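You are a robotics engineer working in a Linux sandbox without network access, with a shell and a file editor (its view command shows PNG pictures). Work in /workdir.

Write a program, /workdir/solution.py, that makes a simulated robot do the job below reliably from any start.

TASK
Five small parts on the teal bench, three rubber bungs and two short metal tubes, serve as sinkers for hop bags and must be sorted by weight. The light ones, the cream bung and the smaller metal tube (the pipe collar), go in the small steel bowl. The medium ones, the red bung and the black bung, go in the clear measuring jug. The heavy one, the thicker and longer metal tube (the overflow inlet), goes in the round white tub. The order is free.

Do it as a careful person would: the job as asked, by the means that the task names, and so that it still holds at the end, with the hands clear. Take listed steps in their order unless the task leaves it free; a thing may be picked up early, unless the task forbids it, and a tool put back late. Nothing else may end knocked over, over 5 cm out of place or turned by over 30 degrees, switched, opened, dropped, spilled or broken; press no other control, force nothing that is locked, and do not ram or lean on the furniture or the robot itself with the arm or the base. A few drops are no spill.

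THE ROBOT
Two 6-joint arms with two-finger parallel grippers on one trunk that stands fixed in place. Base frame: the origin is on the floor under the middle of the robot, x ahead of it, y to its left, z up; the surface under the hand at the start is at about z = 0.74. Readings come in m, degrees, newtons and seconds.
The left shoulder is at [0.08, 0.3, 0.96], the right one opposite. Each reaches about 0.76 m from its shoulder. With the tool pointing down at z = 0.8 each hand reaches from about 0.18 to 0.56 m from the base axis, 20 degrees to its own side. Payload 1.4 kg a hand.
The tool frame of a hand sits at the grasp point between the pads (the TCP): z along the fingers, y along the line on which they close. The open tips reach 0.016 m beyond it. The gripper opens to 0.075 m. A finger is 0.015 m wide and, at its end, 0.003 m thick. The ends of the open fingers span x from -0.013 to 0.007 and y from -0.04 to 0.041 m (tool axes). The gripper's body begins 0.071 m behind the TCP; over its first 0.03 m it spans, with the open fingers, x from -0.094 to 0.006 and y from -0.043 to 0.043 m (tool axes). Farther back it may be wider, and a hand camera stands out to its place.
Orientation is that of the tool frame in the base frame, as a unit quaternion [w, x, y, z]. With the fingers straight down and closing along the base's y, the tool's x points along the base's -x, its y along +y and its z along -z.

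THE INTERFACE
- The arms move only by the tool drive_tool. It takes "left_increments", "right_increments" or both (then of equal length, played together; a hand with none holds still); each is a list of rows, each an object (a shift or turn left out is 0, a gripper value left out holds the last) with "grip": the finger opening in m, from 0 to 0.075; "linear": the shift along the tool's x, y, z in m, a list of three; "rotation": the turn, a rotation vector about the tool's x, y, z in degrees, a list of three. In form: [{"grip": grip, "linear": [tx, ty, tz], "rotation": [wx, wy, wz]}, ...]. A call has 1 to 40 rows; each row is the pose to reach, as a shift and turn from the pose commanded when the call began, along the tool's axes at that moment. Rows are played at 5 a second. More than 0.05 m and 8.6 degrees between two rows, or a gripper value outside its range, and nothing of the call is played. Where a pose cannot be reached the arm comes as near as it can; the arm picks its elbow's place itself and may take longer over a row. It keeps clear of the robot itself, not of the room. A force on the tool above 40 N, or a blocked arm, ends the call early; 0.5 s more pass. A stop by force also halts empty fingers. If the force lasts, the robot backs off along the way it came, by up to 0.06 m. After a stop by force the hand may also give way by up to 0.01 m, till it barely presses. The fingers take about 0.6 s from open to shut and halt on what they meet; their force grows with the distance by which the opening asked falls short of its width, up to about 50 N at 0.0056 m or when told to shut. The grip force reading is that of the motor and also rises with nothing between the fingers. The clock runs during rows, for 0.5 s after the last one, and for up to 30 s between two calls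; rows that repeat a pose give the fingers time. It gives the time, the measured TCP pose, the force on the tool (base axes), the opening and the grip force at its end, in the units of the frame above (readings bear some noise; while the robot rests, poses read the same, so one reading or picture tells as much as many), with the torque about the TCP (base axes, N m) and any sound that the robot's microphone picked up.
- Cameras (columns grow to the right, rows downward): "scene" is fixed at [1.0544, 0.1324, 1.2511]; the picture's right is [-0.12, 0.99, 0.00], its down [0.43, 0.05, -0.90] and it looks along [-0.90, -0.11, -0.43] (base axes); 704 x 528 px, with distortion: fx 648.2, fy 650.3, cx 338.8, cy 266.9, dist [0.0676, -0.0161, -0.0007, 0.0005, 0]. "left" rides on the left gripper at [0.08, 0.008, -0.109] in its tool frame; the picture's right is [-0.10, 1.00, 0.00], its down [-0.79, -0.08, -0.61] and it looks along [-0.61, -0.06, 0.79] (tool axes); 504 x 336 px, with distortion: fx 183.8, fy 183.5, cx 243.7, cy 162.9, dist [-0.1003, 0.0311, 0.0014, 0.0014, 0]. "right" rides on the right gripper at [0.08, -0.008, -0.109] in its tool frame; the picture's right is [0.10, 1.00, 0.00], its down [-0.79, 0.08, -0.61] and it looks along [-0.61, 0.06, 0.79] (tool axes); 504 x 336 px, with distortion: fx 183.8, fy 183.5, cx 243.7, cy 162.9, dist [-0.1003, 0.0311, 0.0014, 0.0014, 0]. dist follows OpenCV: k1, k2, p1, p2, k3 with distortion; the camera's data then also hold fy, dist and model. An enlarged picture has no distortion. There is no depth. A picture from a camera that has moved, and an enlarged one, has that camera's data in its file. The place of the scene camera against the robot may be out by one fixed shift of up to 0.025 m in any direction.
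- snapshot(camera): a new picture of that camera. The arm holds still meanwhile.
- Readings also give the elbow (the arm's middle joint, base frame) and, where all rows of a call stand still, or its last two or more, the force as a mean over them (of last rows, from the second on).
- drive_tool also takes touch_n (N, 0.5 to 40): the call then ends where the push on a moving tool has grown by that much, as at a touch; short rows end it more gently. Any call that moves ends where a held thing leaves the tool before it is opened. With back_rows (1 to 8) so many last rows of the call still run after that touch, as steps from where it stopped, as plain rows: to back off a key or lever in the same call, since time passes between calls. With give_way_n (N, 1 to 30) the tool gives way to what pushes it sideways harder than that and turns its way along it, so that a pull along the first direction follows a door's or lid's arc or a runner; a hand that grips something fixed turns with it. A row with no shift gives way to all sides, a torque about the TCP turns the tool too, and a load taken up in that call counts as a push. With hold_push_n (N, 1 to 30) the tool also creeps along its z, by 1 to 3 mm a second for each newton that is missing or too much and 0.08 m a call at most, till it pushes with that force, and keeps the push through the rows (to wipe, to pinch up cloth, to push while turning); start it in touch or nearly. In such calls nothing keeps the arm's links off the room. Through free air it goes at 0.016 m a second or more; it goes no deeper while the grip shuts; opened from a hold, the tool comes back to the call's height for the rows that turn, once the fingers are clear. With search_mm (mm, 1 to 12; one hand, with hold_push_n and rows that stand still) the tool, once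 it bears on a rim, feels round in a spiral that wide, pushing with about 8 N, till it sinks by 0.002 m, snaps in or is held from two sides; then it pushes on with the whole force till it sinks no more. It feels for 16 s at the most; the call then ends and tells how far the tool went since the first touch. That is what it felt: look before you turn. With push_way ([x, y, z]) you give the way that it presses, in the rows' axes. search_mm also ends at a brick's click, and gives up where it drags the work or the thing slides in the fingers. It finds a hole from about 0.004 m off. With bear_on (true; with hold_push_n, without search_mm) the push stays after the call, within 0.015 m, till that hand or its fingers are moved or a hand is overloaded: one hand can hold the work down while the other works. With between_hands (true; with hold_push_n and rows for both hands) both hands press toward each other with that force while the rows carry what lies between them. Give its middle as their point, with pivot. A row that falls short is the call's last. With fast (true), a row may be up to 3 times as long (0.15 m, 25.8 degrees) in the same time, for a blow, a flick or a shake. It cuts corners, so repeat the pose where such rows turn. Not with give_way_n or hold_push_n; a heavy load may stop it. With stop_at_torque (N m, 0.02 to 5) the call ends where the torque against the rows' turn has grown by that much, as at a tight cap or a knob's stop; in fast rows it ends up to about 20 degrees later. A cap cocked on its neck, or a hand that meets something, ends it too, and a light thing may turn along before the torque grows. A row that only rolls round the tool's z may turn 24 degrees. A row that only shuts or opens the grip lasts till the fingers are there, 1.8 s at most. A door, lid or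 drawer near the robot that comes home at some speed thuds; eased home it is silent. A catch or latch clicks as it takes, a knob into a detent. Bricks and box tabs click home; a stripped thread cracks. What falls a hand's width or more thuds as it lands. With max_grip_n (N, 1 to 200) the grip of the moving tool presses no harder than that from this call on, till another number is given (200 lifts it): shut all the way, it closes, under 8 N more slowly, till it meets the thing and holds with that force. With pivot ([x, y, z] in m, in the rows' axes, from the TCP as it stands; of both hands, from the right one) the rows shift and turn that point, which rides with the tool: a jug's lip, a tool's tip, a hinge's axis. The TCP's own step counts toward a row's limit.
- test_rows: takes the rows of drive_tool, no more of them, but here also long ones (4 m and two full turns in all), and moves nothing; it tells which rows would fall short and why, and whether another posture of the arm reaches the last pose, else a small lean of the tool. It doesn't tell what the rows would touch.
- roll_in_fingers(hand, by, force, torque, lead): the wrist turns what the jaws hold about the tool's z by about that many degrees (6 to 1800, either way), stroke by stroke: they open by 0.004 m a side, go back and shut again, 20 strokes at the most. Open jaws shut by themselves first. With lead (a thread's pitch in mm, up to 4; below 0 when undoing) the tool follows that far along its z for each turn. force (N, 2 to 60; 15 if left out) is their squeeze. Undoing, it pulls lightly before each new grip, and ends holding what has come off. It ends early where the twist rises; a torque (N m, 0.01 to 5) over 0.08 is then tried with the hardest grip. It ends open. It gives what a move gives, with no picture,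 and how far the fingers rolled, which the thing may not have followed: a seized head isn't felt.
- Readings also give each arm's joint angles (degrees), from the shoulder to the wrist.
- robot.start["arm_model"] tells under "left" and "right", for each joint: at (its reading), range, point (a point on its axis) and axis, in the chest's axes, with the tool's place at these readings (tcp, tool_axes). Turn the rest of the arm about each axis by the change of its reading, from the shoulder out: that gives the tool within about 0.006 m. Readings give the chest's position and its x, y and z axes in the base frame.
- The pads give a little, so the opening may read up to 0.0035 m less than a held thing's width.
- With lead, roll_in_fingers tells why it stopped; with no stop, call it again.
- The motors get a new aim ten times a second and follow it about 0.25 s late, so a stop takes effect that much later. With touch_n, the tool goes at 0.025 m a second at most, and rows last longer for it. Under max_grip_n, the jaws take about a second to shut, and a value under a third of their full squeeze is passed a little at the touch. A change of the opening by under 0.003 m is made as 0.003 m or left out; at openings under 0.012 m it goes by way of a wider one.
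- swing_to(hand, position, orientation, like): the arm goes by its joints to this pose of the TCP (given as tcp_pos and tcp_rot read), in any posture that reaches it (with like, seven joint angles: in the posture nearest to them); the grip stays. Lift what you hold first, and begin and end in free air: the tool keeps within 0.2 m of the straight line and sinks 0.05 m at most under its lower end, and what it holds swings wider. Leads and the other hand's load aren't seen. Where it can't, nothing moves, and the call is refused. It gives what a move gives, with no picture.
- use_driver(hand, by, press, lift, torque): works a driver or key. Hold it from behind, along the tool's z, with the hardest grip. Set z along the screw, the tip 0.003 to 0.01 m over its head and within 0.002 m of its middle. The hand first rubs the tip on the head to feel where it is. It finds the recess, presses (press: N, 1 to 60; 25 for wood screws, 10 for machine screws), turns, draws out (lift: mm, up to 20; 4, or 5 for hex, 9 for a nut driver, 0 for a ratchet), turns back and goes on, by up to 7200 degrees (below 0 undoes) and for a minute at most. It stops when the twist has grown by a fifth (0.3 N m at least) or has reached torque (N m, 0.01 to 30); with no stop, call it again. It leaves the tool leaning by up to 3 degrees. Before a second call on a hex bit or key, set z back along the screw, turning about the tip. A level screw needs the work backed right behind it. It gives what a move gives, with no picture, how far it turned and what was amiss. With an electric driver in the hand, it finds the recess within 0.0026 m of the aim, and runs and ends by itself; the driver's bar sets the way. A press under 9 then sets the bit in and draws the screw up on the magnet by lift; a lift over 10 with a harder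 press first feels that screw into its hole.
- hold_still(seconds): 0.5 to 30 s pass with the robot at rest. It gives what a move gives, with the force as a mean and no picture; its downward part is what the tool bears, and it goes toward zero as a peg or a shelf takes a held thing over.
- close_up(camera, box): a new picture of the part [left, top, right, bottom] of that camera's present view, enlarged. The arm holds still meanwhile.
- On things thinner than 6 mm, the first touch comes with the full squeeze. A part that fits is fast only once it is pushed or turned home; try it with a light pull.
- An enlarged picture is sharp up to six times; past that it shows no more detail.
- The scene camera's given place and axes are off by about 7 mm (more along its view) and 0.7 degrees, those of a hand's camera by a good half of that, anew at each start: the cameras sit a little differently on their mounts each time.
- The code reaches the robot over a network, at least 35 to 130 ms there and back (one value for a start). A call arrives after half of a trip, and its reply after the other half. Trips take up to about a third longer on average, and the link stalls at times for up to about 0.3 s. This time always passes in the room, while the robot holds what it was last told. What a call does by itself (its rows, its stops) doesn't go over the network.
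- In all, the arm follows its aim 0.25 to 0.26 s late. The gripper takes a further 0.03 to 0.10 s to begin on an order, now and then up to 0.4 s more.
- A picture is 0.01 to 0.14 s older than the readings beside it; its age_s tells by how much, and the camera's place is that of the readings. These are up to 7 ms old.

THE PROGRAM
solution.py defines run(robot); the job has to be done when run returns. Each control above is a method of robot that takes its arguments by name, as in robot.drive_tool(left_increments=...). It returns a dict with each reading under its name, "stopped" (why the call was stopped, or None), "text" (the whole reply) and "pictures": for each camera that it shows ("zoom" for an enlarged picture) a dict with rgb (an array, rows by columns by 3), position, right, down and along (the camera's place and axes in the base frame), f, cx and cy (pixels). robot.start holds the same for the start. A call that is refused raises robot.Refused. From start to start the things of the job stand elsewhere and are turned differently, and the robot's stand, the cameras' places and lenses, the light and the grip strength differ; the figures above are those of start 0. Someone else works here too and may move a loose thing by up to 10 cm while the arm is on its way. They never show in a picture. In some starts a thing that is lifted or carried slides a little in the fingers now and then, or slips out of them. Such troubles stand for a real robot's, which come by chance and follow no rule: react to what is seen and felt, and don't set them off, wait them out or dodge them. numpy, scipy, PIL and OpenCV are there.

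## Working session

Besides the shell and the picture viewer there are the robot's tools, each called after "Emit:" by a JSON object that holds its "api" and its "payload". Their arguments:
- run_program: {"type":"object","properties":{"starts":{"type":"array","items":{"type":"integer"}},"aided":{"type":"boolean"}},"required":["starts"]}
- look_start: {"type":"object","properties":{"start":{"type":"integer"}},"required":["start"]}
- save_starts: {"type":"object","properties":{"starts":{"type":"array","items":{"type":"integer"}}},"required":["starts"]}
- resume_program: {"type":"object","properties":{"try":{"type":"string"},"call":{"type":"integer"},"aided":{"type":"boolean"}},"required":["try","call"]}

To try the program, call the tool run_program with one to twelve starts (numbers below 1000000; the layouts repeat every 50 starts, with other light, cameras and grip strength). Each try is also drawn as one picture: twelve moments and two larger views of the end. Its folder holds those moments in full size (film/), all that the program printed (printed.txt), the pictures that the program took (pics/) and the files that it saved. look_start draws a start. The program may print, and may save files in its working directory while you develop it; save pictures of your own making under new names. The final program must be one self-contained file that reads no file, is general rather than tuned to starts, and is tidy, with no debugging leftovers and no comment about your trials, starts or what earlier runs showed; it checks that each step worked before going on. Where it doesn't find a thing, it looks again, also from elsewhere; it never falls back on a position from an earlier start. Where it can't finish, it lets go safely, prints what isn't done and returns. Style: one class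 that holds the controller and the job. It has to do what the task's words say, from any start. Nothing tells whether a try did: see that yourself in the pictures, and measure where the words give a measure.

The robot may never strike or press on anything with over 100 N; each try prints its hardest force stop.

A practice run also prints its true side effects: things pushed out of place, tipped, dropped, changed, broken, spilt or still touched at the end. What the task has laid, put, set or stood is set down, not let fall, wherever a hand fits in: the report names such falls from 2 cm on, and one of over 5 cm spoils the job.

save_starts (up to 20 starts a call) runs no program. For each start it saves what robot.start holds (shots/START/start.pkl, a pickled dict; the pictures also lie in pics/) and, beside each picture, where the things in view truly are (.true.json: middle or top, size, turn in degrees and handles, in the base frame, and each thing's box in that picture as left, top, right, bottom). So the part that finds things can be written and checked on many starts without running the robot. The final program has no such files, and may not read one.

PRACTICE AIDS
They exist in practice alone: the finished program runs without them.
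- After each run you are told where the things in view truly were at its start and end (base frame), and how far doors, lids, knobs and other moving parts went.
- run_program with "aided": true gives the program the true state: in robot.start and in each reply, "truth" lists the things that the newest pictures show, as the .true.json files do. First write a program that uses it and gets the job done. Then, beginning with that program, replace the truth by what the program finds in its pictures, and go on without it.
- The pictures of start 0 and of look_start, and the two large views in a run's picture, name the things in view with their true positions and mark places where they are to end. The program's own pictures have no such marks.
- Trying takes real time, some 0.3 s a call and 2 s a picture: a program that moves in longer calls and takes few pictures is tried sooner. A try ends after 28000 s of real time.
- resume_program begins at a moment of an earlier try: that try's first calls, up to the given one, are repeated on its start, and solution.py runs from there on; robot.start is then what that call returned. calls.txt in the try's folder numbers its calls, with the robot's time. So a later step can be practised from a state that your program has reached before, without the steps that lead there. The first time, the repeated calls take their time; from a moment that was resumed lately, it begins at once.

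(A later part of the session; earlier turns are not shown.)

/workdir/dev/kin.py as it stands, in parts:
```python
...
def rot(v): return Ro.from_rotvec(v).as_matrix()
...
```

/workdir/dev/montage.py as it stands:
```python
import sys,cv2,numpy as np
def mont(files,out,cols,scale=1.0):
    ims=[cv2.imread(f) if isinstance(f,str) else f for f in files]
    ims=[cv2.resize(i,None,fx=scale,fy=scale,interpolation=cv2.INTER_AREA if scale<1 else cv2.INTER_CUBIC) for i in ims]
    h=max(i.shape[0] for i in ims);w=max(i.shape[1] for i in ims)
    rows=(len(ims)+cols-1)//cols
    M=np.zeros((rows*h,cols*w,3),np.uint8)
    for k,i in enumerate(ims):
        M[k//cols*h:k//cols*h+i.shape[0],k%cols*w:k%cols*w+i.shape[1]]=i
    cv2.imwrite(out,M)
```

Emit:
{"api": "run_program", "payload": {"starts": [16,7,20], "aided": true}}

```text
start 16: the program ran to its end; ended at 91 s after 114 calls; force stops 0; side effects: none; picture: runs/006_start16/film.png
truly, at the start (base frame, m): pipe collar middle [0.36, 0.22, 0.749], turned -90.0 degrees; weighing bowl middle [0.553, 0.321, 0.763], turned 130.0 degrees; rubber bung middle [0.36, 0.149, 0.754], turned -32.0 degrees; rubber bung middle [0.391, -0.085, 0.754], turned 172.0 degrees; measuring jug middle [0.524, 0.033, 0.812], turned -119.0 degrees; rubber bung middle [0.322, 0.039, 0.754], turned 27.0 degrees; overflow inlet middle [0.35, -0.19, 0.753], turned -90.0 degrees; grist tub middle [0.526, -0.186, 0.783], turned -103.0 degrees; yeast glass middle [0.645, -0.36, 0.79], turned -90.0 degrees; teaspoon middle [0.52, -0.52, 0.747], turned -85.0 degrees; lid middle [0.675, -0.16, 0.829], turned -83.0 degrees; hop jar middle [0.675, -0.16, 0.786], turned -83.0 degrees; grain scoop middle [0.715, 0.08,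 0.761], turned -87.0 degrees; crown cap middle [0.69, -0.55, 0.743], turned -90.0 degrees; kitchen scale tare button middle [0.764, -0.175, 0.759], slid to -0.0 (shut 0.0, open 0.002); lid middle [0.6, -0.69, 0.859], turned -102.0 degrees
truly, at the end (base frame, m): pipe collar middle [0.36, 0.22, 0.749], turned -90.0 degrees; weighing bowl middle [0.553, 0.321, 0.763], turned 130.0 degrees; rubber bung middle [0.36, 0.149, 0.754], turned -32.0 degrees; rubber bung middle [0.391, -0.085, 0.754], turned 172.0 degrees; measuring jug middle [0.524, 0.033, 0.812], turned -119.0 degrees; rubber bung middle [0.322, 0.039, 0.754], turned 27.0 degrees; overflow inlet middle [0.35, -0.19, 0.753], turned -90.0 degrees; grist tub middle [0.526, -0.186, 0.783], turned -103.0 degrees; teaspoon middle [0.52, -0.52, 0.747], turned -85.0 degrees; middle bench drawer middle [0.4, -0.24, 0.628], slid to 0.0 (shut 0.0, open 0.34); yeast glass middle [0.645, -0.36, 0.79], turned -90.0 degrees; right bench drawer middle [0.4, -0.69, 0.628], slid to 0.0 (shut 0.0, open 0.34); lid middle [0.6, -0.69, 0.859], turned -102.0 degrees
truly, parts that move: kitchen scale tare button slides from 0 (shut) to 2 (open) mm: -0 at the start, -0 to -0 on the way, -0 at the end; middle bench drawer slides from 0 (shut) to 340 (open) mm: 0 at the start, 0 to 0 on the way, 0 at the end; right bench drawer slides from 0 (shut) to 340 (open) mm: 0 at the start, 0 to 0 on the way, 0 at the end
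 None [-3.7, -3.2, -2.0] 0.0751 0.1
right target [ 0.3  -0.    0.95] err [ 1.2 -0.1 -2.8] [-0.3  0.3 -0.4] None [3.9, 4.7, 2.2] 0.0751 0.0
right target [ 0.3  -0.1   0.95] err [-1.5 -0.5  1.1] [-0.2 -0.2 -0. ] None [-7.3, -4.0, -2.1] 0.0751 0.3
right target [ 0.3 -0.1  1. ] err [ 0.8  1.1 -0.4] [0.2 0.2 0. ] None [1.6, 1.5, 1.1] 0.0751 0.1
right target [ 0.3  -0.1   0.93] err [ 0.1 -1.   5. ] [ 0.2 -0.3 -0.6] None [1.1, 0.1, 1.8] 0.0751 0.0
right target [ 0.3  -0.1   0.93] err [-2.  -0.1  0.9] [ 0.1 -0.1  0.5] None [-2.6, -2.4, -1.4] 0.0751 0.0
right target [ 0.3  -0.1   0.93] err [ 0.4  2.2 -2.4] [-0.3  0.3  0.5] None [5.1, 3.5, 0.8] 0.0751 0.0
right target [ 0.3  -0.1   0.93] err [-0.7  1.1 -2.3] [-0.1  0.3  0.6] None [3.6, 3.3, 1.3] 0.0751 0.2
right target [ 0.3  -0.1   0.93] err [ 0.6 -1.7 -0.2] [ 0.1 -0.1 -0.6] None [-7.4, -4.9, -2.5] 0.0751 0.2
right target [ 0.3  -0.1   0.93] err [-1.2 -1.9  0.3] [ 0.1 -0.1 -0.6] None [-2.6, -2.6, -0.5] 0.0751 0.1
right target [ 0.28 -0.1   0.84] err [3.8 1.1 3.4] [ 0.6 -0.5  0. ] None [2.8, 1.2, 1.2] 0.0751 0.2
right target [ 0.28 -0.2   0.84] err [ 0.4 -0.3 -1.3] [-0.2  0.1  0.3] None [2.5, 3.2, -2.0] 0.0751 0.1
right target [ 0.28 -0.    0.84] err [-2.7 -0.1  2.6] [ 0.  -0.1 -0.5] None [-4.6, -7.3, -0.4] 0.0751 0.0
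right target [ 0.3  -0.    0.95] err [-3.6  0.3 -3.3] [-0.4  0.5 -0. ] None [-2.9, -3.2, -2.3] 0.0751 0.0
right target [ 0.4  -0.1   0.95] err [-0.3  0.6 -3.5] [-0.3  0.4 -0.1] None [6.0, 4.2, 2.3] 0.0751 0.0
right target [ 0.45 -0.05  0.96] err [-3.1 -2.7 -0.1] [0.1 0.3 0.2] None [-7.7, -5.0, -3.1] 0.0751 0.2
right target [ 0.5  -0.05  0.97] err [-1.6  0.7  5.3] [ 0.3 -0.6 -0.1] None [-3.2, -0.8, 1.1] 0.0751 0.0
right target [ 0.45 -0.2   0.96] err [ 2.4  3.3 -3.2] [-0.   0.3 -0. ] None [8.9, 3.4, 1.9] 0.0751 0.1
right target [ 0.4  -0.3   0.95] err [1.3 2.5 1.5] [ 0.  -0.6  0. ] None [5.6, 0.8, 1.4] 0.0751 0.0
right target [ 0.33 -0.3   0.95] err [1.  0.8 1.4] [ 0.  -0.1  0.2] None [5.1, 0.0, 1.7] 0.0751 0.1
right target [ 0.33 -0.3   0.95] err [0.9 0.5 1.3] [ 0.  -0.1  0.2] None [3.6, 1.2, 2.0] 0.05 0.0
right target [ 0.33 -0.3   0.95] err [0.8 0.4 1.3] [ 0.  -0.1  0.2] None [3.3, -0.6, 0.8] 0.0252 0.1
right target [ 0.33 -0.3   0.95] err [0.7 0.4 1.3] [ 0.  -0.1  0.2] None [2.6, 0.5, 0.5] 0.0 39.7
right target [ 0.33 -0.3   0.95] err [0.7 0.4 1.2] [ 0.  -0.1  0.2] None [3.8, 0.7, 1.0] 0.0744 0.1
right target [ 0.25 -0.42  0.95] err [ 2.4 -1.5  0. ] [-0.3  0.1 -0.4] None [4.3, -1.1, 1.2] 0.0744 0.0

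start 7: the program ran to its end; ended at 86 s after 114 calls; force stops 0; side effects: none; picture: runs/006_start7/film.png
truly, at the start (base frame, m): pipe collar middle [0.41, 0.22, 0.749], turned -90.0 degrees; weighing bowl middle [0.635, 0.288, 0.763], turned 156.0 degrees; rubber bung middle [0.354, 0.178, 0.754], turned -170.0 degrees; rubber bung middle [0.312, -0.071, 0.754], turned -84.0 degrees; measuring jug middle [0.592, 0.022, 0.812], turned -63.0 degrees; rubber bung middle [0.34, 0.091, 0.754], turned -6.0 degrees; overflow inlet middle [0.4, -0.19, 0.753], turned -90.0 degrees; grist tub middle [0.561, -0.217, 0.783], turned -95.0 degrees; yeast glass middle [0.695, -0.36, 0.79], turned -90.0 degrees; teaspoon middle [0.57, -0.52, 0.747], turned -85.0 degrees; lid middle [0.725, -0.16, 0.829], turned -83.0 degrees; hop jar middle [0.725, -0.16, 0.786], turned -83.0 degrees
truly, at the end (base frame, m): pipe collar middle [0.41, 0.22, 0.749], turned -90.0 degrees; weighing bowl middle [0.635, 0.288, 0.763], turned 156.0 degrees; rubber bung middle [0.354, 0.178, 0.754], turned -170.0 degrees; rubber bung middle [0.312, -0.071, 0.754], turned -84.0 degrees; measuring jug middle [0.592, 0.022, 0.812], turned -63.0 degrees; rubber bung middle [0.34, 0.091, 0.754], turned -6.0 degrees; overflow inlet middle [0.4, -0.19, 0.753], turned -90.0 degrees; grist tub middle [0.561, -0.217, 0.783], turned -95.0 degrees; teaspoon middle [0.57, -0.52, 0.747], turned -85.0 degrees; middle bench drawer middle [0.45, -0.24, 0.628], slid to 0.0 (shut 0.0, open 0.34)
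truly, parts that move: middle bench drawer slides from 0 (shut) to 340 (open) mm: 0 at the start, 0 to 0 on the way, 0 at the end; left bench drawer slides from 0 (shut) to 340 (open) mm: 0 at the start, 0 to 0 on the way, 0 at the end
7] None [-7.5, -9.1, -2.9] 0.075 0.1
right target [ 0.3  -0.    0.95] err [ 1.7 -0.2 -2.7] [-0.3  0.4 -0.5] None [3.8, 5.6, 0.9] 0.075 0.0
right target [ 0.3  -0.1   0.95] err [-1.6  0.7  0.2] [ 0.1 -0.4 -0.1] None [-3.1, -2.3, -2.2] 0.075 0.1
right target [ 0.3 -0.1  1. ] err [ 2.4  3.8 -0.1] [-0.2  0.2 -0.1] None [4.8, 3.3, 3.5] 0.075 0.1
right target [ 0.3  -0.1   0.93] err [0.6 0.  2. ] [ 0.3 -0.4 -0.6] None [3.0, 1.6, 1.1] 0.075 0.0
right target [ 0.3  -0.1   0.93] err [-1.2 -0.4  1. ] [ 0.1 -0.2  0.5] None [-3.4, -2.8, -0.5] 0.075 0.0
right target [ 0.3  -0.1   0.93] err [-0.6  0.4 -2.3] [-0.3  0.5  0.7] None [0.6, 0.9, -0.6] 0.075 0.0
right target [ 0.3  -0.1   0.93] err [-0.1  0.8 -1.3] [-0.2  0.3  0.2] None [2.4, 2.1, 0.1] 0.075 0.0
right target [ 0.3  -0.1   0.93] err [-1.1 -0.3 -0.2] [ 0.2 -0.2 -0.3] None [-3.5, -2.6, -0.7] 0.075 0.0
right target [ 0.3  -0.1   0.93] err [-1.6 -1.6  1.1] [ 0.1 -0.1 -0.5] None [-3.0, -2.9, -1.6] 0.075 0.1
right target [ 0.28 -0.1   0.84] err [2.8 0.9 3.1] [ 0.5 -0.4  0.1] None [0.5, 0.0, 3.2] 0.075 0.0
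right target [ 0.28 -0.2   0.84] err [-1.7  0.7 -3.1] [-0.2  0.1  0.5] None [4.8, 2.1, -0.6] 0.075 0.1
right target [ 0.28 -0.    0.84] err [0.3 1.4 1.1] [ 0.4 -0.1 -0.3] None [-5.1, -6.6, 0.3] 0.075 0.1
right target [ 0.3  -0.    0.95] err [-2.1 -0.3 -5.1] [-0.6  0.7 -0.1] None [-5.9, -4.1, -2.8] 0.075 0.2
right target [ 0.4  -0.1   0.95] err [-0.9 -1.  -4.8] [-0.8  0.4 -0.3] None [4.3, 3.6, 2.0] 0.075 0.1
right target [ 0.45 -0.05  0.96] err [-3.9 -3.3  1. ] [-0.3  0.4  0.1] None [-6.8, -5.0, -2.1] 0.075 0.1
right target [ 0.5  -0.05  0.97] err [-3.7 -0.9  2.3] [-0.1 -0.1 -0.4] None [-9.7, -5.4, -3.4] 0.075 0.1
right target [ 0.45 -0.2   0.96] err [ 0.1  1.9 -0.5] [-0.1  0.1 -0.1] None [3.6, 2.0, 0.0] 0.075 0.0
right target [ 0.4  -0.3   0.95] err [0.7 0.  0.2] [-0.2 -0.2 -0.1] None [5.9, -0.1, 2.3] 0.075 0.1
right target [ 0.33 -0.3   0.95] err [-1.2  0.3  0.3] [-0.2  0.2  0. ] None [4.6, 0.4, 2.0] 0.075 0.0
right target [ 0.33 -0.3   0.95] err [-2.6  0.4 -0.5] [-0.2  0.5  0. ] None [3.2, -0.1, 0.9] 0.05 0.1
right target [ 0.33 -0.3   0.95] err [-2.6  0.4 -0.5] [-0.2  0.5  0. ] None [2.6, 0.1, 0.7] 0.025 0.0
right target [ 0.33 -0.3   0.95] err [-2.7  0.5 -0.5] [-0.2  0.5  0. ] None [3.1, -0.3, -0.2] 0.0 43.2
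right target [ 0.33 -0.3   0.95] err [-2.7  0.2 -0.5] [-0.2  0.5  0. ] None [1.9, -0.6, -0.1] 0.075 0.0
right target [ 0.25 -0.42  0.95] err [-0.2 -1.1  0.9] [-0.3  0.3 -0.1] None [2.0, -0.1, 0.8] 0.075 0.0

start 20: the program ran to its end; ended at 80 s after 114 calls; force stops 0; side effects: none; picture: runs/006_start20/film.png
truly, at the start (base frame, m): pipe collar middle [0.41, 0.22, 0.749], turned -90.0 degrees; weighing bowl middle [0.576, 0.36, 0.763], turned -15.0 degrees; rubber bung middle [0.355, 0.094, 0.754], turned 21.0 degrees; rubber bung middle [0.292, -0.06, 0.754], turned 58.0 degrees; measuring jug middle [0.579, 0.057, 0.812], turned 111.0 degrees; rubber bung middle [0.367, -0.039, 0.754], turned -127.0 degrees; overflow inlet middle [0.4, -0.19, 0.753], turned -90.0 degrees; grist tub middle [0.555, -0.228, 0.783], turned 88.0 degrees; yeast glass middle [0.695, -0.36, 0.79], turned -90.0 degrees; teaspoon middle [0.57, -0.52, 0.747], turned -85.0 degrees; lid middle [0.725, -0.16, 0.829], turned -83.0 degrees; hop jar middle [0.725, -0.16, 0.786], turned -83.0 degrees; grain scoop middle [0.765, 0.08, 0.761], turned -87.0 degrees
truly, at the end (base frame, m): pipe collar middle [0.41, 0.22, 0.749], turned -90.0 degrees; weighing bowl middle [0.576, 0.36, 0.763], turned -15.0 degrees; rubber bung middle [0.355, 0.094, 0.754], turned 21.0 degrees; rubber bung middle [0.292, -0.06, 0.754], turned 58.0 degrees; measuring jug middle [0.579, 0.057, 0.812], turned 111.0 degrees; rubber bung middle [0.367, -0.039, 0.754], turned -127.0 degrees; overflow inlet middle [0.4, -0.19, 0.753], turned -90.0 degrees; grist tub middle [0.555, -0.228, 0.783], turned 88.0 degrees; teaspoon middle [0.57, -0.52, 0.747], turned -85.0 degrees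; middle bench drawer middle [0.45, -0.24, 0.628], slid to 0.0 (shut 0.0, open 0.34)
truly, parts that move: middle bench drawer slides from 0 (shut) to 340 (open) mm: 0 at the start, 0 to 0 on the way, 0 at the end; left bench drawer slides from 0 (shut) to 340 (open) mm: 0 at the start, 0 to 0 on the way, 0 at the end; kitchen scale tare button slides from 0 (shut) to 2 (open) mm: -0 at the start, -0 to -0 on the way, -0 at the end
1.8] [ 0.1 -0.1 -0.3] None [-5.3, -5.9, -3.0] 0.075 0.0
right target [ 0.3  -0.    0.95] err [ 1.1 -1.4 -2.4] [-0.7  0.5 -0.3] None [4.5, 3.8, 2.2] 0.075 0.1
right target [ 0.3  -0.1   0.95] err [-1.3  1.6  2. ] [ 0.2 -0.3  0.1] None [-0.1, 1.1, -0.3] 0.075 0.0
right target [ 0.3 -0.1  1. ] err [-1.1  1.7  0. ] [-0.2  0.4  0.3] None [4.1, 4.6, 3.2] 0.075 0.0
right target [ 0.3  -0.1   0.93] err [1.7 0.2 5. ] [ 0.3 -0.2 -0.6] None [3.5, 1.2, 2.1] 0.075 0.0
right target [ 0.3  -0.1   0.93] err [-2.9  0.3  0.5] [0.1 0.1 0.5] None [-0.2, 0.6, 0.3] 0.075 0.1
right target [ 0.3  -0.1   0.93] err [-0.9  1.  -2. ] [-0.3  0.7  0.5] None [3.0, 2.5, 0.9] 0.075 0.0
right target [ 0.3  -0.1   0.93] err [-1.6  0.4 -2.2] [-0.3  0.8  0.6] None [2.7, 2.6, 0.7] 0.075 0.1
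right target [ 0.3  -0.1   0.93] err [-0.6 -2.   0.4] [ 0.1  0.2 -0.2] None [-5.5, -4.5, -2.7] 0.075 0.0
right target [ 0.3  -0.1   0.93] err [ 0.2 -1.9  0.8] [ 0.3 -0.  -0.3] None [-2.1, -0.8, -1.3] 0.075 0.1
right target [ 0.28 -0.1   0.84] err [ 1.1 -0.5  4. ] [ 0.6 -0.3  0. ] None [1.6, 0.7, 1.1] 0.075 0.0
right target [ 0.28 -0.2   0.84] err [-1.9 -0.6 -1.1] [-0.1  0.3  0.5] None [4.6, 2.2, -0.6] 0.075 0.0
right target [ 0.28 -0.    0.84] err [-0.5 -1.2  2.8] [ 0.3 -0.2 -0.6] None [-4.4, -8.0, -0.9] 0.075 0.1
right target [ 0.3  -0.    0.95] err [-1.3 -1.9 -4.9] [-0.4  0.4 -0. ] None [-4.9, -5.7, -3.2] 0.075 0.1
right target [ 0.4  -0.1   0.95] err [-0.6 -0.2 -4. ] [-0.8  0.6  0.1] None [3.2, 2.0, 1.7] 0.075 0.0
right target [ 0.45 -0.05  0.96] err [-1.5 -3.1  0.1] [-0.   0.5  0.2] None [-4.7, -4.3, -1.9] 0.075 0.1
right target [ 0.5  -0.05  0.97] err [-1.5 -0.2  4.7] [-0.  -0.1  0.1] None [2.4, 2.5, 2.9] 0.075 0.1
right target [ 0.45 -0.2   0.96] err [ 2.7  1.6 -2.9] [-0.   0.2  0.2] None [4.5, 2.0, 0.2] 0.075 0.1
right target [ 0.4  -0.3   0.95] err [0.2 0.9 2.1] [-0.1 -0.5  0.2] None [5.5, 0.8, 2.9] 0.075 0.1
right target [ 0.33 -0.3   0.95] err [ 1.6  0.7 -0.9] [-0.1  0.5  0.3] None [6.1, -0.4, 2.5] 0.075 0.0
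right target [ 0.33 -0.3   0.95] err [ 1.4  0.1 -1. ] [0.  0.6 0.5] None [3.5, 0.2, 0.8] 0.05 0.0
right target [ 0.33 -0.3   0.95] err [ 1.6  0.4 -0.9] [0.  0.3 0.1] None [3.4, 0.1, 1.1] 0.025 0.0
right target [ 0.33 -0.3   0.95] err [ 1.6 -0.1 -0.9] [0.1 0.5 0.2] None [2.5, 1.3, 0.5] 0.0 45.7
right target [ 0.33 -0.3   0.95] err [ 1.5 -0.4 -1. ] [0.  0.5 0.2] None [2.4, -0.9, 0.3] 0.075 0.0
right target [ 0.25 -0.42  0.95] err [ 3.4 -2.5  1.2] [-0.2  0.3 -0. ] None [0.9, 0.8, -0.4] 0.075 0.0
```

```bash
cd /workdir/dev; cat > vis.py <<'E'
import numpy as np,cv2,pickle
from kin import *
class Cam:
    def __init__(s,pic):
        s.rgb=pic['rgb'];s.p=np.array(pic['position'],float)
        s.R=Ro.from_matrix(np.array([pic['right'],pic['down'],pic['along']]).T).as_matrix()
        s.f=np.array([pic['f'],pic.get('fy',pic['f'])]);s.c=np.array([pic['cx'],pic['cy']]);s.d=np.array(pic.get('dist',np.zeros(5)))
    def moved(s,x):
        import copy
        c=copy.copy(s);c.p=s.p+x[:3];c.R=rot(x[3:6])@s.R;return c
    def proj(s,P):
        Q=(np.atleast_2d(P)-s.p)@s.R;z=np.maximum(Q[:,2],1e-3);x=Q[:,0]/z;y=Q[:,1]/z
        r2=np.minimum(x*x+y*y,4.5);k1,k2,p1,p2,k3=s.d;k=1+k1*r2+k2*r2*r2+k3*r2**3
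        return np.c_[x*k+2*p1*x*y+p2*(r2+2*x*x),y*k+p1*(r2+2*y*y)+2*p2*x*y]*s.f+s.c
    def rays(s,uv):
        K=np.array([[s.f[0],0,s.c[0]],[0,s.f[1],s.c[1]],[0,0,1]])
        n=cv2.undistortPointsIter(np.asarray(uv,float).reshape(-1,1,2),K,s.d,None,None,(3,30,1e-8)).reshape(-1,2)
        return np.c_[n,np.ones(len(n))]@s.R.T
def circle(c,r,n=60):
    a=np.arange(n)*2*np.pi/n
    return np.c_[c[0]+r*np.cos(a),c[1]+r*np.sin(a),np.full(n,c[2])]
def truth_of(log):
    T={}
    for t,r in log:
        for o in r.get('truth',[]):
            n=o['name']
            if n=='rubber bung': n={36:'cream',42:'red',48:'black'}[round(o['size'][0]*1000)]
            n={'pipe collar':'collar','overflow inlet':'inlet','weighing bowl':'bowl','measuring jug':'jug','grist tub':'tub'}.get(n,n)
            T.setdefault(n,o)
    return T
def rims(T):
    C={}
    for n,r,z in (('cream',0.018,0.768),('red',0.021,0.768),('black',0.024,0.768),('tub',0.077,0.825),('bowl',0.0595,0.786),('jug',0.06,0.885)):
        c=np.array(T[n]['centre']);c[2]=z
        C[n]=(c,r)
    return C
def draw(img,uv,col,S):
    for u in uv:
        if abs(u).max()<3000: cv2.circle(img,(int((u[0]+.5)*S),int((u[1]+.5)*S)),1,col,-1)
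E
python3 -c "
from vis import *
from montage import mont
log=pickle.load(open('../runs/006_start16/log.pkl','rb'));T=truth_of(log);C=rims(T)
print(T['jug'])
ims=[]
sn=[(t,r) for t,r in log if t[0]=='snap']
for i in (2,5,10,14,19,28+2,28+5,28+11,28+19):
    t,r=sn[i];c=Cam(r['pictures'][t[1]]);S=1.3;im=cv2.resize(c.rgb[...,::-1],None,fx=S,fy=S)
    for n,(p,rad) in C.items(): draw(im,c.proj(circle(p,rad)),(0,255,255),S)
    ims.append(im)
mont(ims,'m0.png',3)
"
```

```text
{'name': 'measuring jug', 'centre': [0.524, 0.033, 0.812], 'size': [0.173, 0.12, 0.145], 'yaw': -119.0, 'tilt': 0, 'foot_top_z': [0.74, 0.885], 'handles': [[0.485, -0.037, 0.82]]}
```

View /workdir/dev/m0.png

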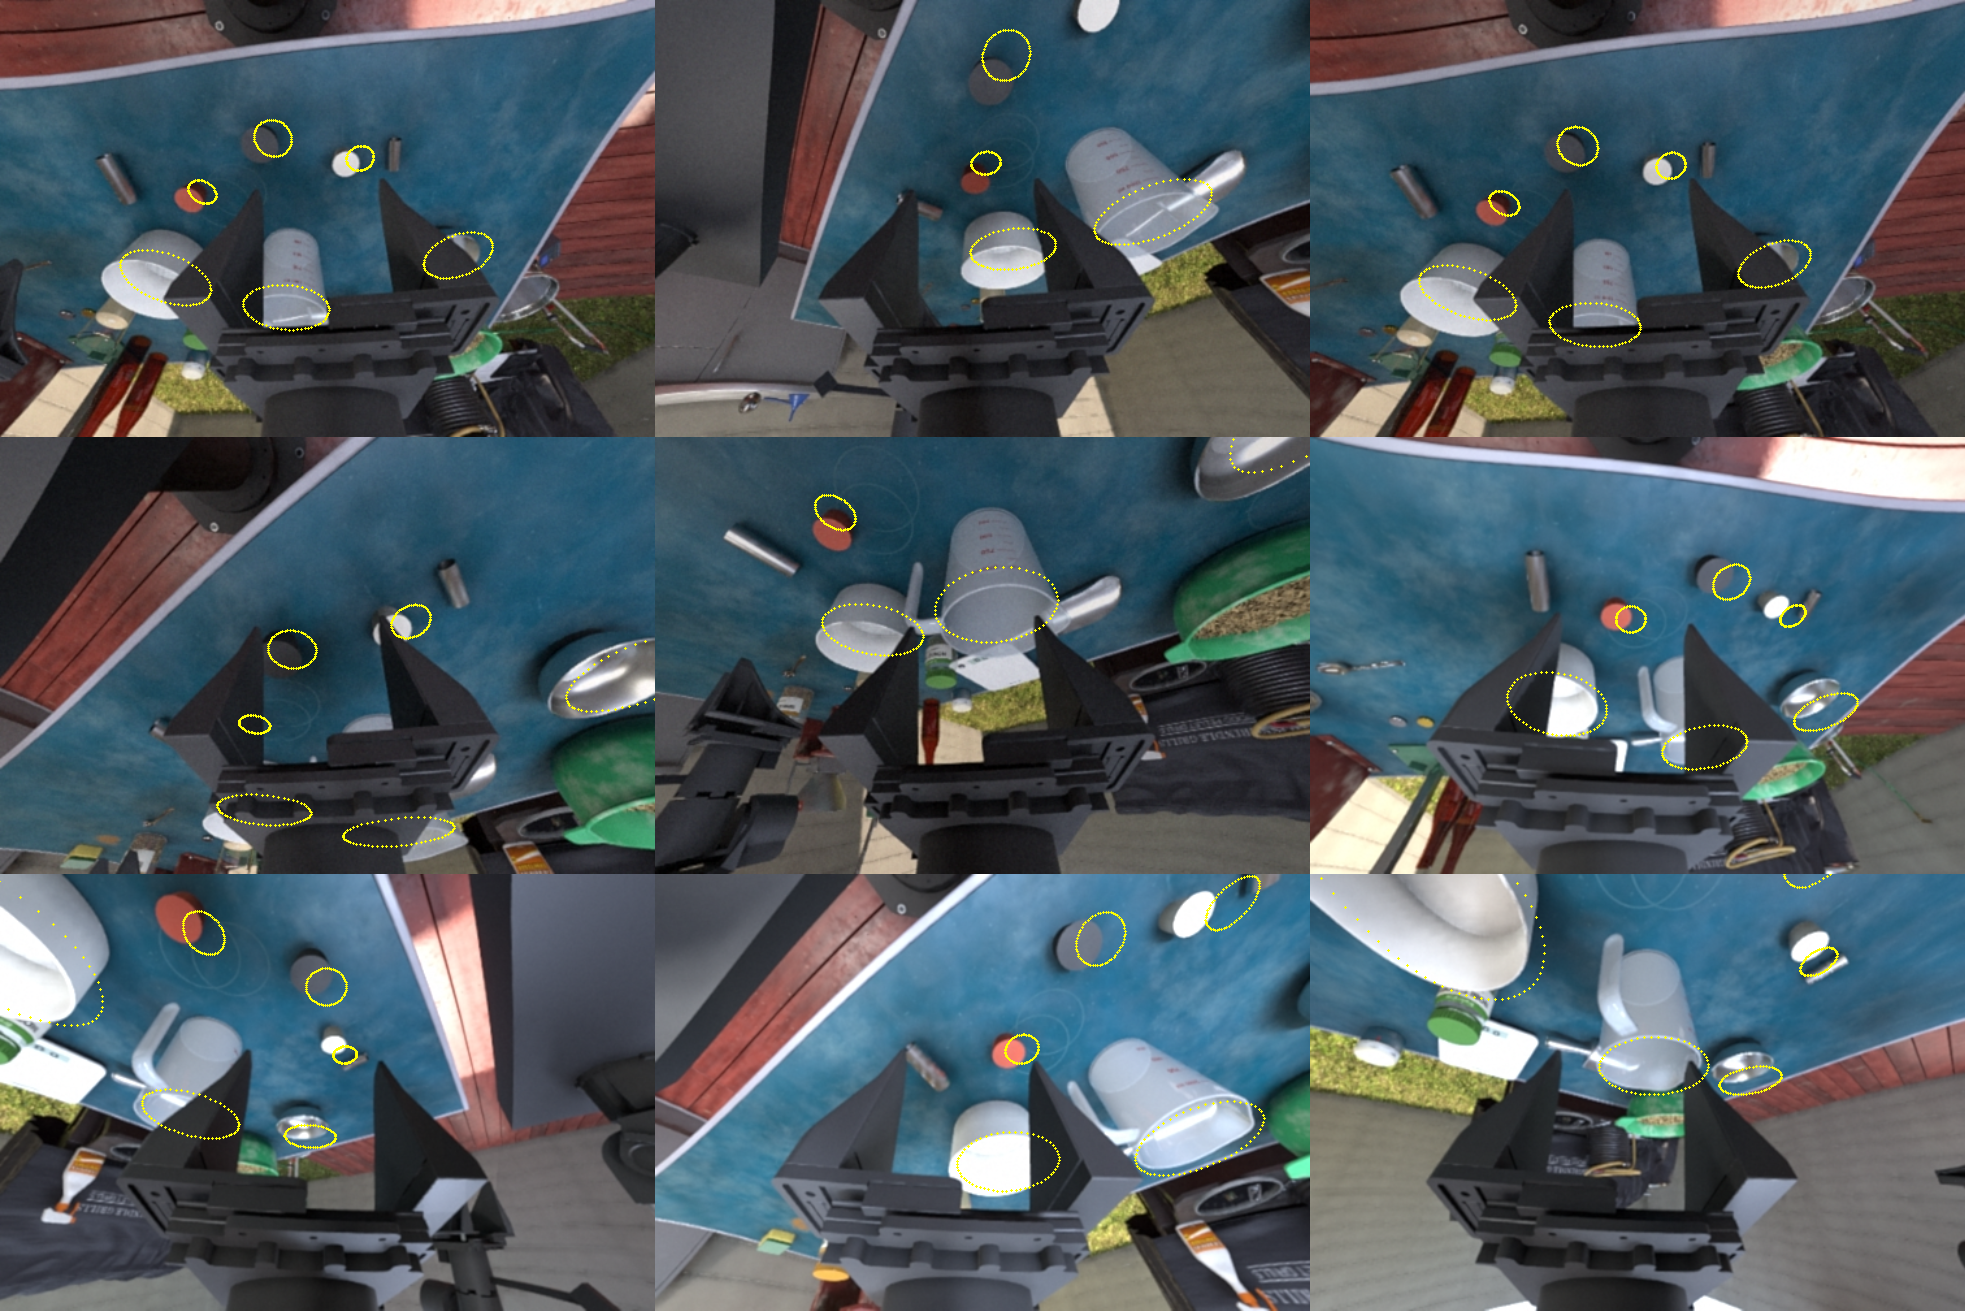

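```bash
cd /workdir/dev; python3 -c "
from vis import *
from montage import mont
ims=[]
def tmap(rgb):
    g=cv2.GaussianBlur(rgb.astype(np.float32),(0,0),1.0)+4
    t=np.log((g[...,1]+g[...,2])/2/g[...,0])
    return cv2.applyColorMap(np.clip((t+0.3)/1.5*255,0,255).astype(np.uint8),cv2.COLORMAP_TURBO)
for s,idx in ((16,(2,14)),(7,(2,28+19)),(20,(14,28+2))):
    log=pickle.load(open(f'../runs/006_start{s}/log.pkl','rb'))
    sn=[(t,r) for t,r in log if t[0]=='snap']
    for i in idx:
        t,r=sn[i];c=Cam(r['pictures'][t[1]]);ims+= [c.rgb[...,::-1],tmap(c.rgb)]
for s,h in ((3,'left'),(12,'right'),(5,'left'),(11,'left')):
    c=Cam(pickle.load(open(f'../shots/{s}/start.pkl','rb'))['pictures'][h]);ims+= [c.rgb[...,::-1],tmap(c.rgb)]
mont(ims,'m0.png',4,0.95)
"
```

```text
(no output)
```

View /workdir/dev/m0.png

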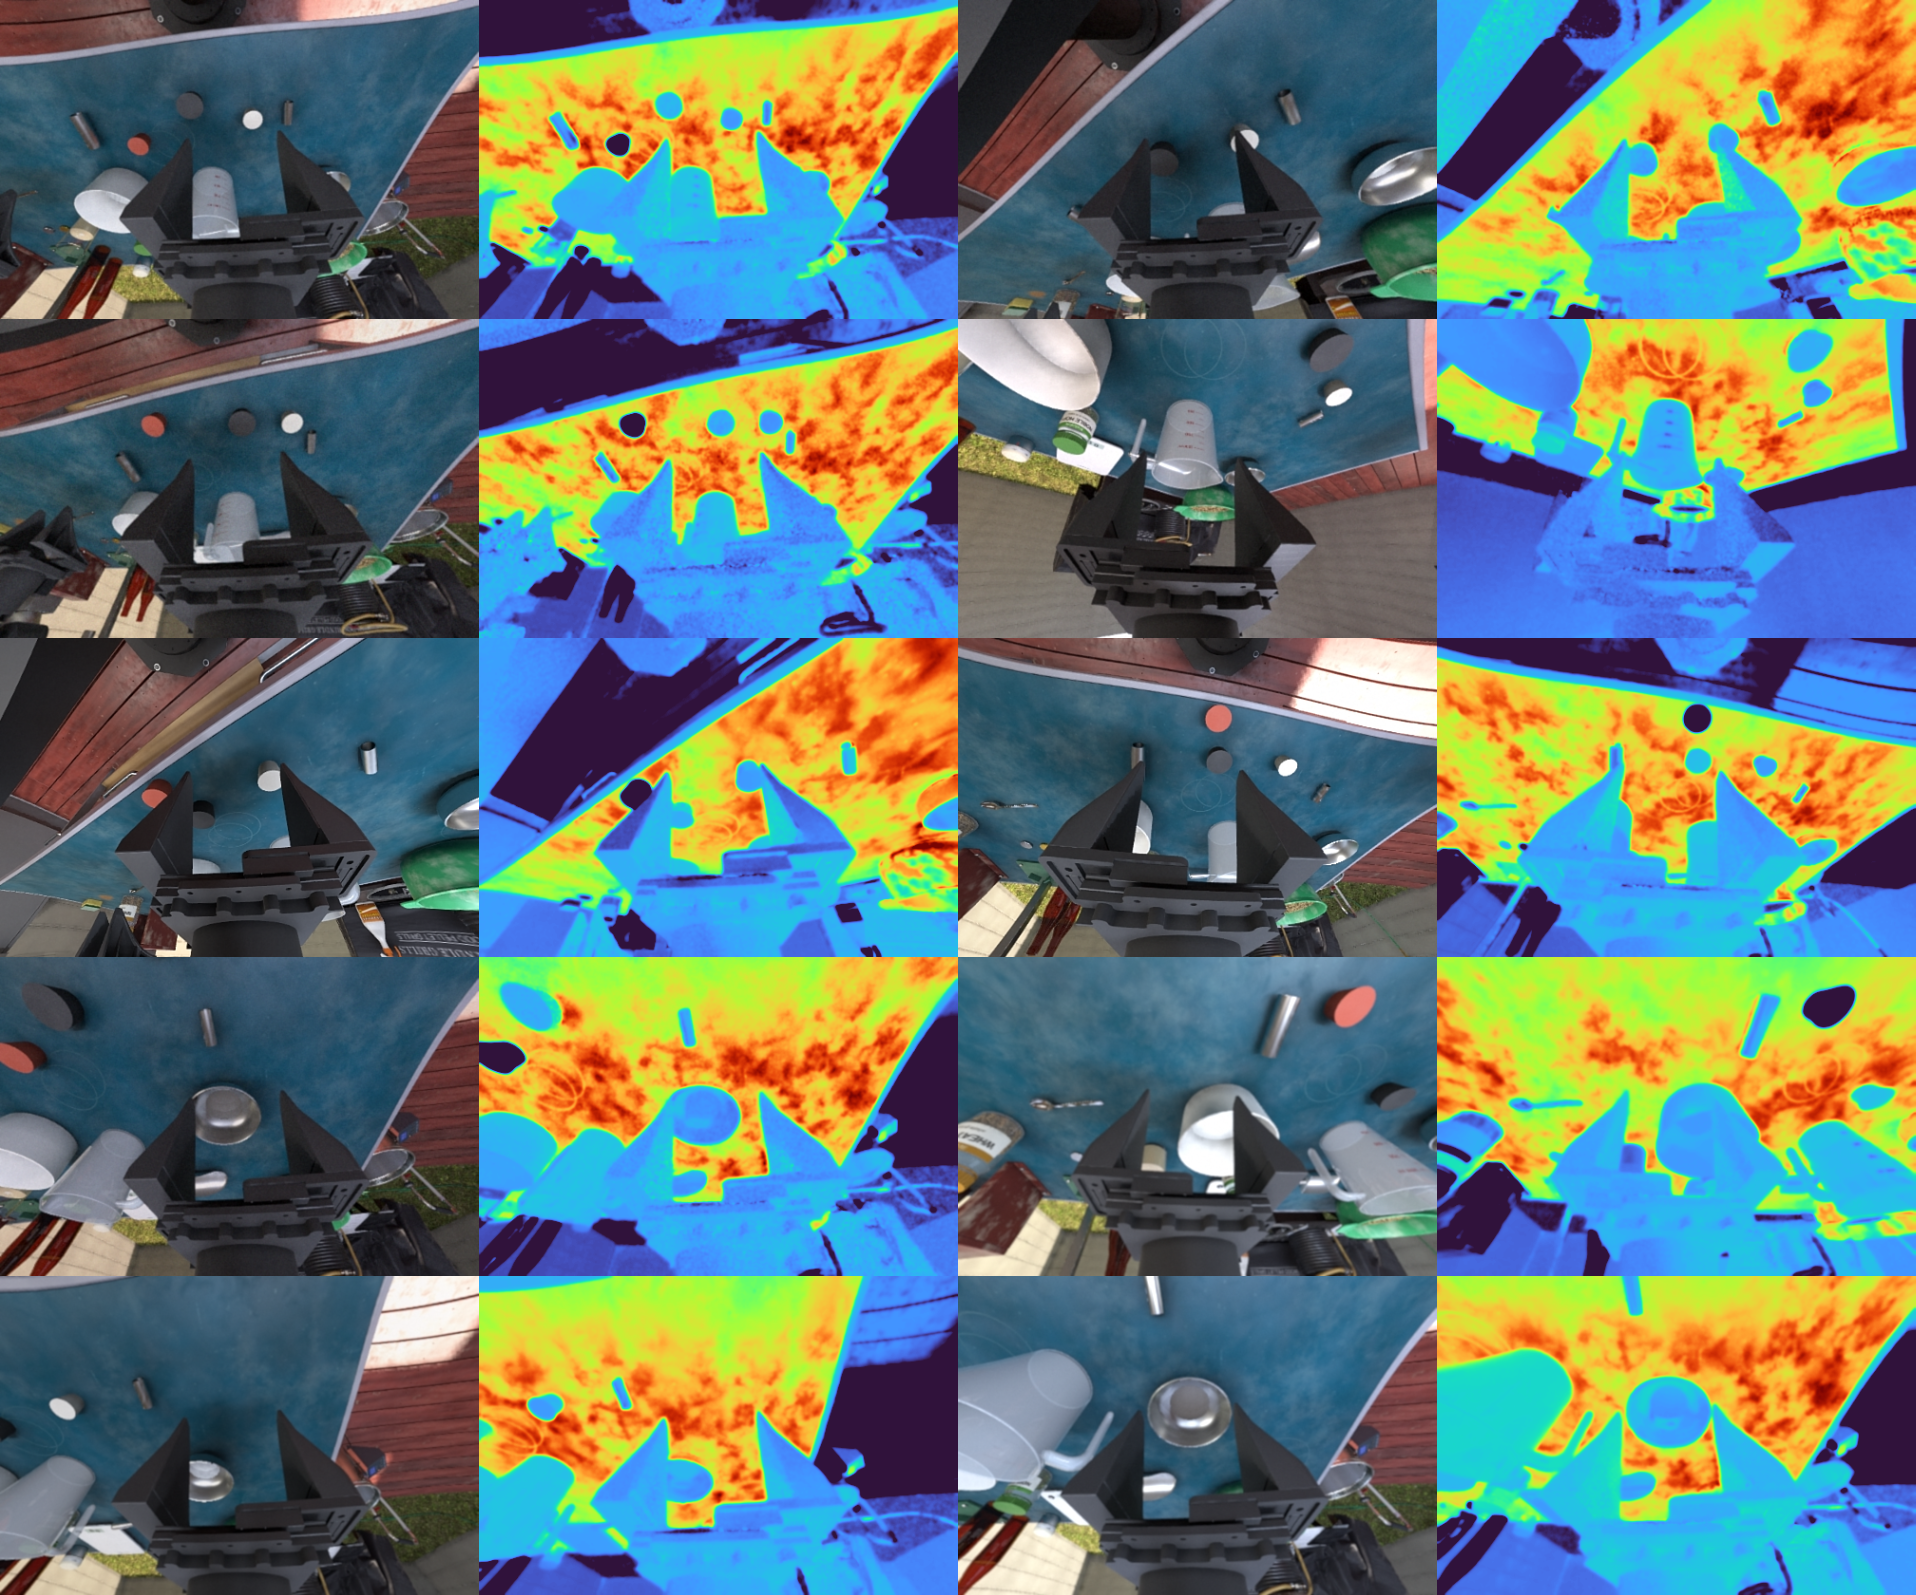

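```bash
cd /workdir/dev; cat > tex.py <<'E'
from vis import *
from scipy.sparse import lil_matrix
Z=0.74;RES=0.002
GX,GY=np.meshgrid(np.arange(0.1,0.9,RES),np.arange(-0.7,0.6,RES),indexing='ij')
GRID=np.c_[GX.ravel(),GY.ravel(),np.full(GX.size,Z)]
def tmap(rgb,sig=0.8):
    g=cv2.GaussianBlur(rgb.astype(np.float32),(0,0),sig)+4
    return np.log((g[...,1]+g[...,2])/2/g[...,0]),g
def prep(c):
    t,g=tmap(c.rgb)
    teal=(t>0.35)&(g[...,2]>g[...,1]*0.95)
    med=np.median(t[teal]) if teal.any() else 0.7
    c.t=t;c.bench=((t>med-0.33)&(g[...,2]>g[...,1]*0.95)).astype(np.uint8)
    c.core=cv2.erode(cv2.morphologyEx(c.bench,cv2.MORPH_OPEN,np.ones((5,5))),np.ones((7,7)))
def ortho(c):
    uv=c.proj(GRID).astype(np.float32).reshape(*GX.shape,2)
    D=GRID-c.p;dist=np.linalg.norm(D,axis=1);ok=((D@c.R[:,2])/dist>0.5)&(dist**2/(c.p[2]-Z)<1.0)
    m=(cv2.remap(c.core,uv,None,cv2.INTER_NEAREST)>0)&ok.reshape(GX.shape)
    t=cv2.remap(c.t,uv,None,cv2.INTER_LINEAR);m=m.astype(np.float32)
    bl=lambda s:cv2.GaussianBlur(t*m,(0,0),s)/(cv2.GaussianBlur(m,(0,0),s)+1e-6)
    b=(bl(1.0)-bl(6))*m
    b=b/(np.sqrt(cv2.GaussianBlur(b*b,(0,0),10)/(cv2.GaussianBlur(m,(0,0),10)+1e-6))+0.005)
    return b.astype(np.float32),m
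def match(A,B,S,H=14,step=16):
    a,ma=A;b,mb=B;out=[]
    cov=cv2.blur(ma,(2*H+1,2*H+1));cb=cv2.blur(mb,(2*H+1,2*H+1))
    for i in range(H+S,a.shape[0]-H-S,step):
        for j in range(H+S,a.shape[1]-H-S,step):
            if cov[i,j]<0.8 or cb[i,j]<0.6: continue
            r=cv2.matchTemplate(b[i-H-S:i+H+S+1,j-H-S:j+H+S+1],a[i-H:i+H+1,j-H:j+H+1],cv2.TM_CCORR_NORMED)
            u,v=np.unravel_index(r.argmax(),r.shape)
            if r[u,v]<0.55 or min(u,v)==0 or max(u,v)==2*S: continue
            du=0.5*(r[u-1,v]-r[u+1,v])/(r[u-1,v]-2*r[u,v]+r[u+1,v]-1e-9);dv=0.5*(r[u,v-1]-r[u,v+1])/(r[u,v-1]-2*r[u,v]+r[u,v+1]-1e-9)
            out.append([GX[i,j],GY[i,j],GX[i,j]+(u+du-S)*RES,GY[i,j]+(v+dv-S)*RES,r[u,v]])
    return np.array(out).reshape(-1,5)
def hit(c,uv,z=Z):
    d=c.rays(uv);return c.p+d*((z-c.p[2])/d[:,2])[:,None]
def on(xy,z=Z): return np.c_[xy,np.full(len(xy),z)]
E
python3 -c "
from tex import *
from montage import mont
import time
log=pickle.load(open('../runs/006_start16/log.pkl','rb'))
sn=[Cam(r['pictures'][t[1]]) for t,r in log if t[0]=='snap']
ims=[]
O={}
for i in (0,2,5,14,19,30):
    c=sn[i];prep(c);t0=time.time();O[i]=ortho(c);ims.append(cv2.cvtColor(np.clip(O[i][0]*50+128,0,255).astype(np.uint8),cv2.COLOR_GRAY2BGR))
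    t1=time.time();m=match(O[i],O[0 if i==2 else 2],22) if i else np.zeros((0,5));print(i,len(m),t1-t0,time.time()-t1,np.median(m[:,4]))
    for x in m:
        f=lambda a,b:(int((b+0.7)/RES),int((a-0.1)/RES))
        cv2.line(ims[-1],f(*x[:2]),f(*x[2:4]),(0,0,255))
mont(ims,'m0.png',3)
"
```

```text
0 0 0.03863263130187988 7.152557373046875e-06 nan
2 104 0.03467369079589844 0.009054183959960938 0.8949548006057739
5 73 0.03144383430480957 0.008019685745239258 0.912203848361969
14 63 0.031772613525390625 0.005273103713989258 0.8821840286254883
19 41 0.030627012252807617 0.004286289215087891 0.8694665431976318
30 81 0.03599739074707031 0.006972551345825195 0.8795732855796814
numpy/_core/fromnumeric.py:3860: RuntimeWarning: Mean of empty slice.
  return _methods._mean(a, axis=axis, dtype=dtype,
numpy/_core/_methods.py:144: RuntimeWarning: invalid value encountered in scalar divide
  ret = ret.dtype.type(ret / rcount)
```

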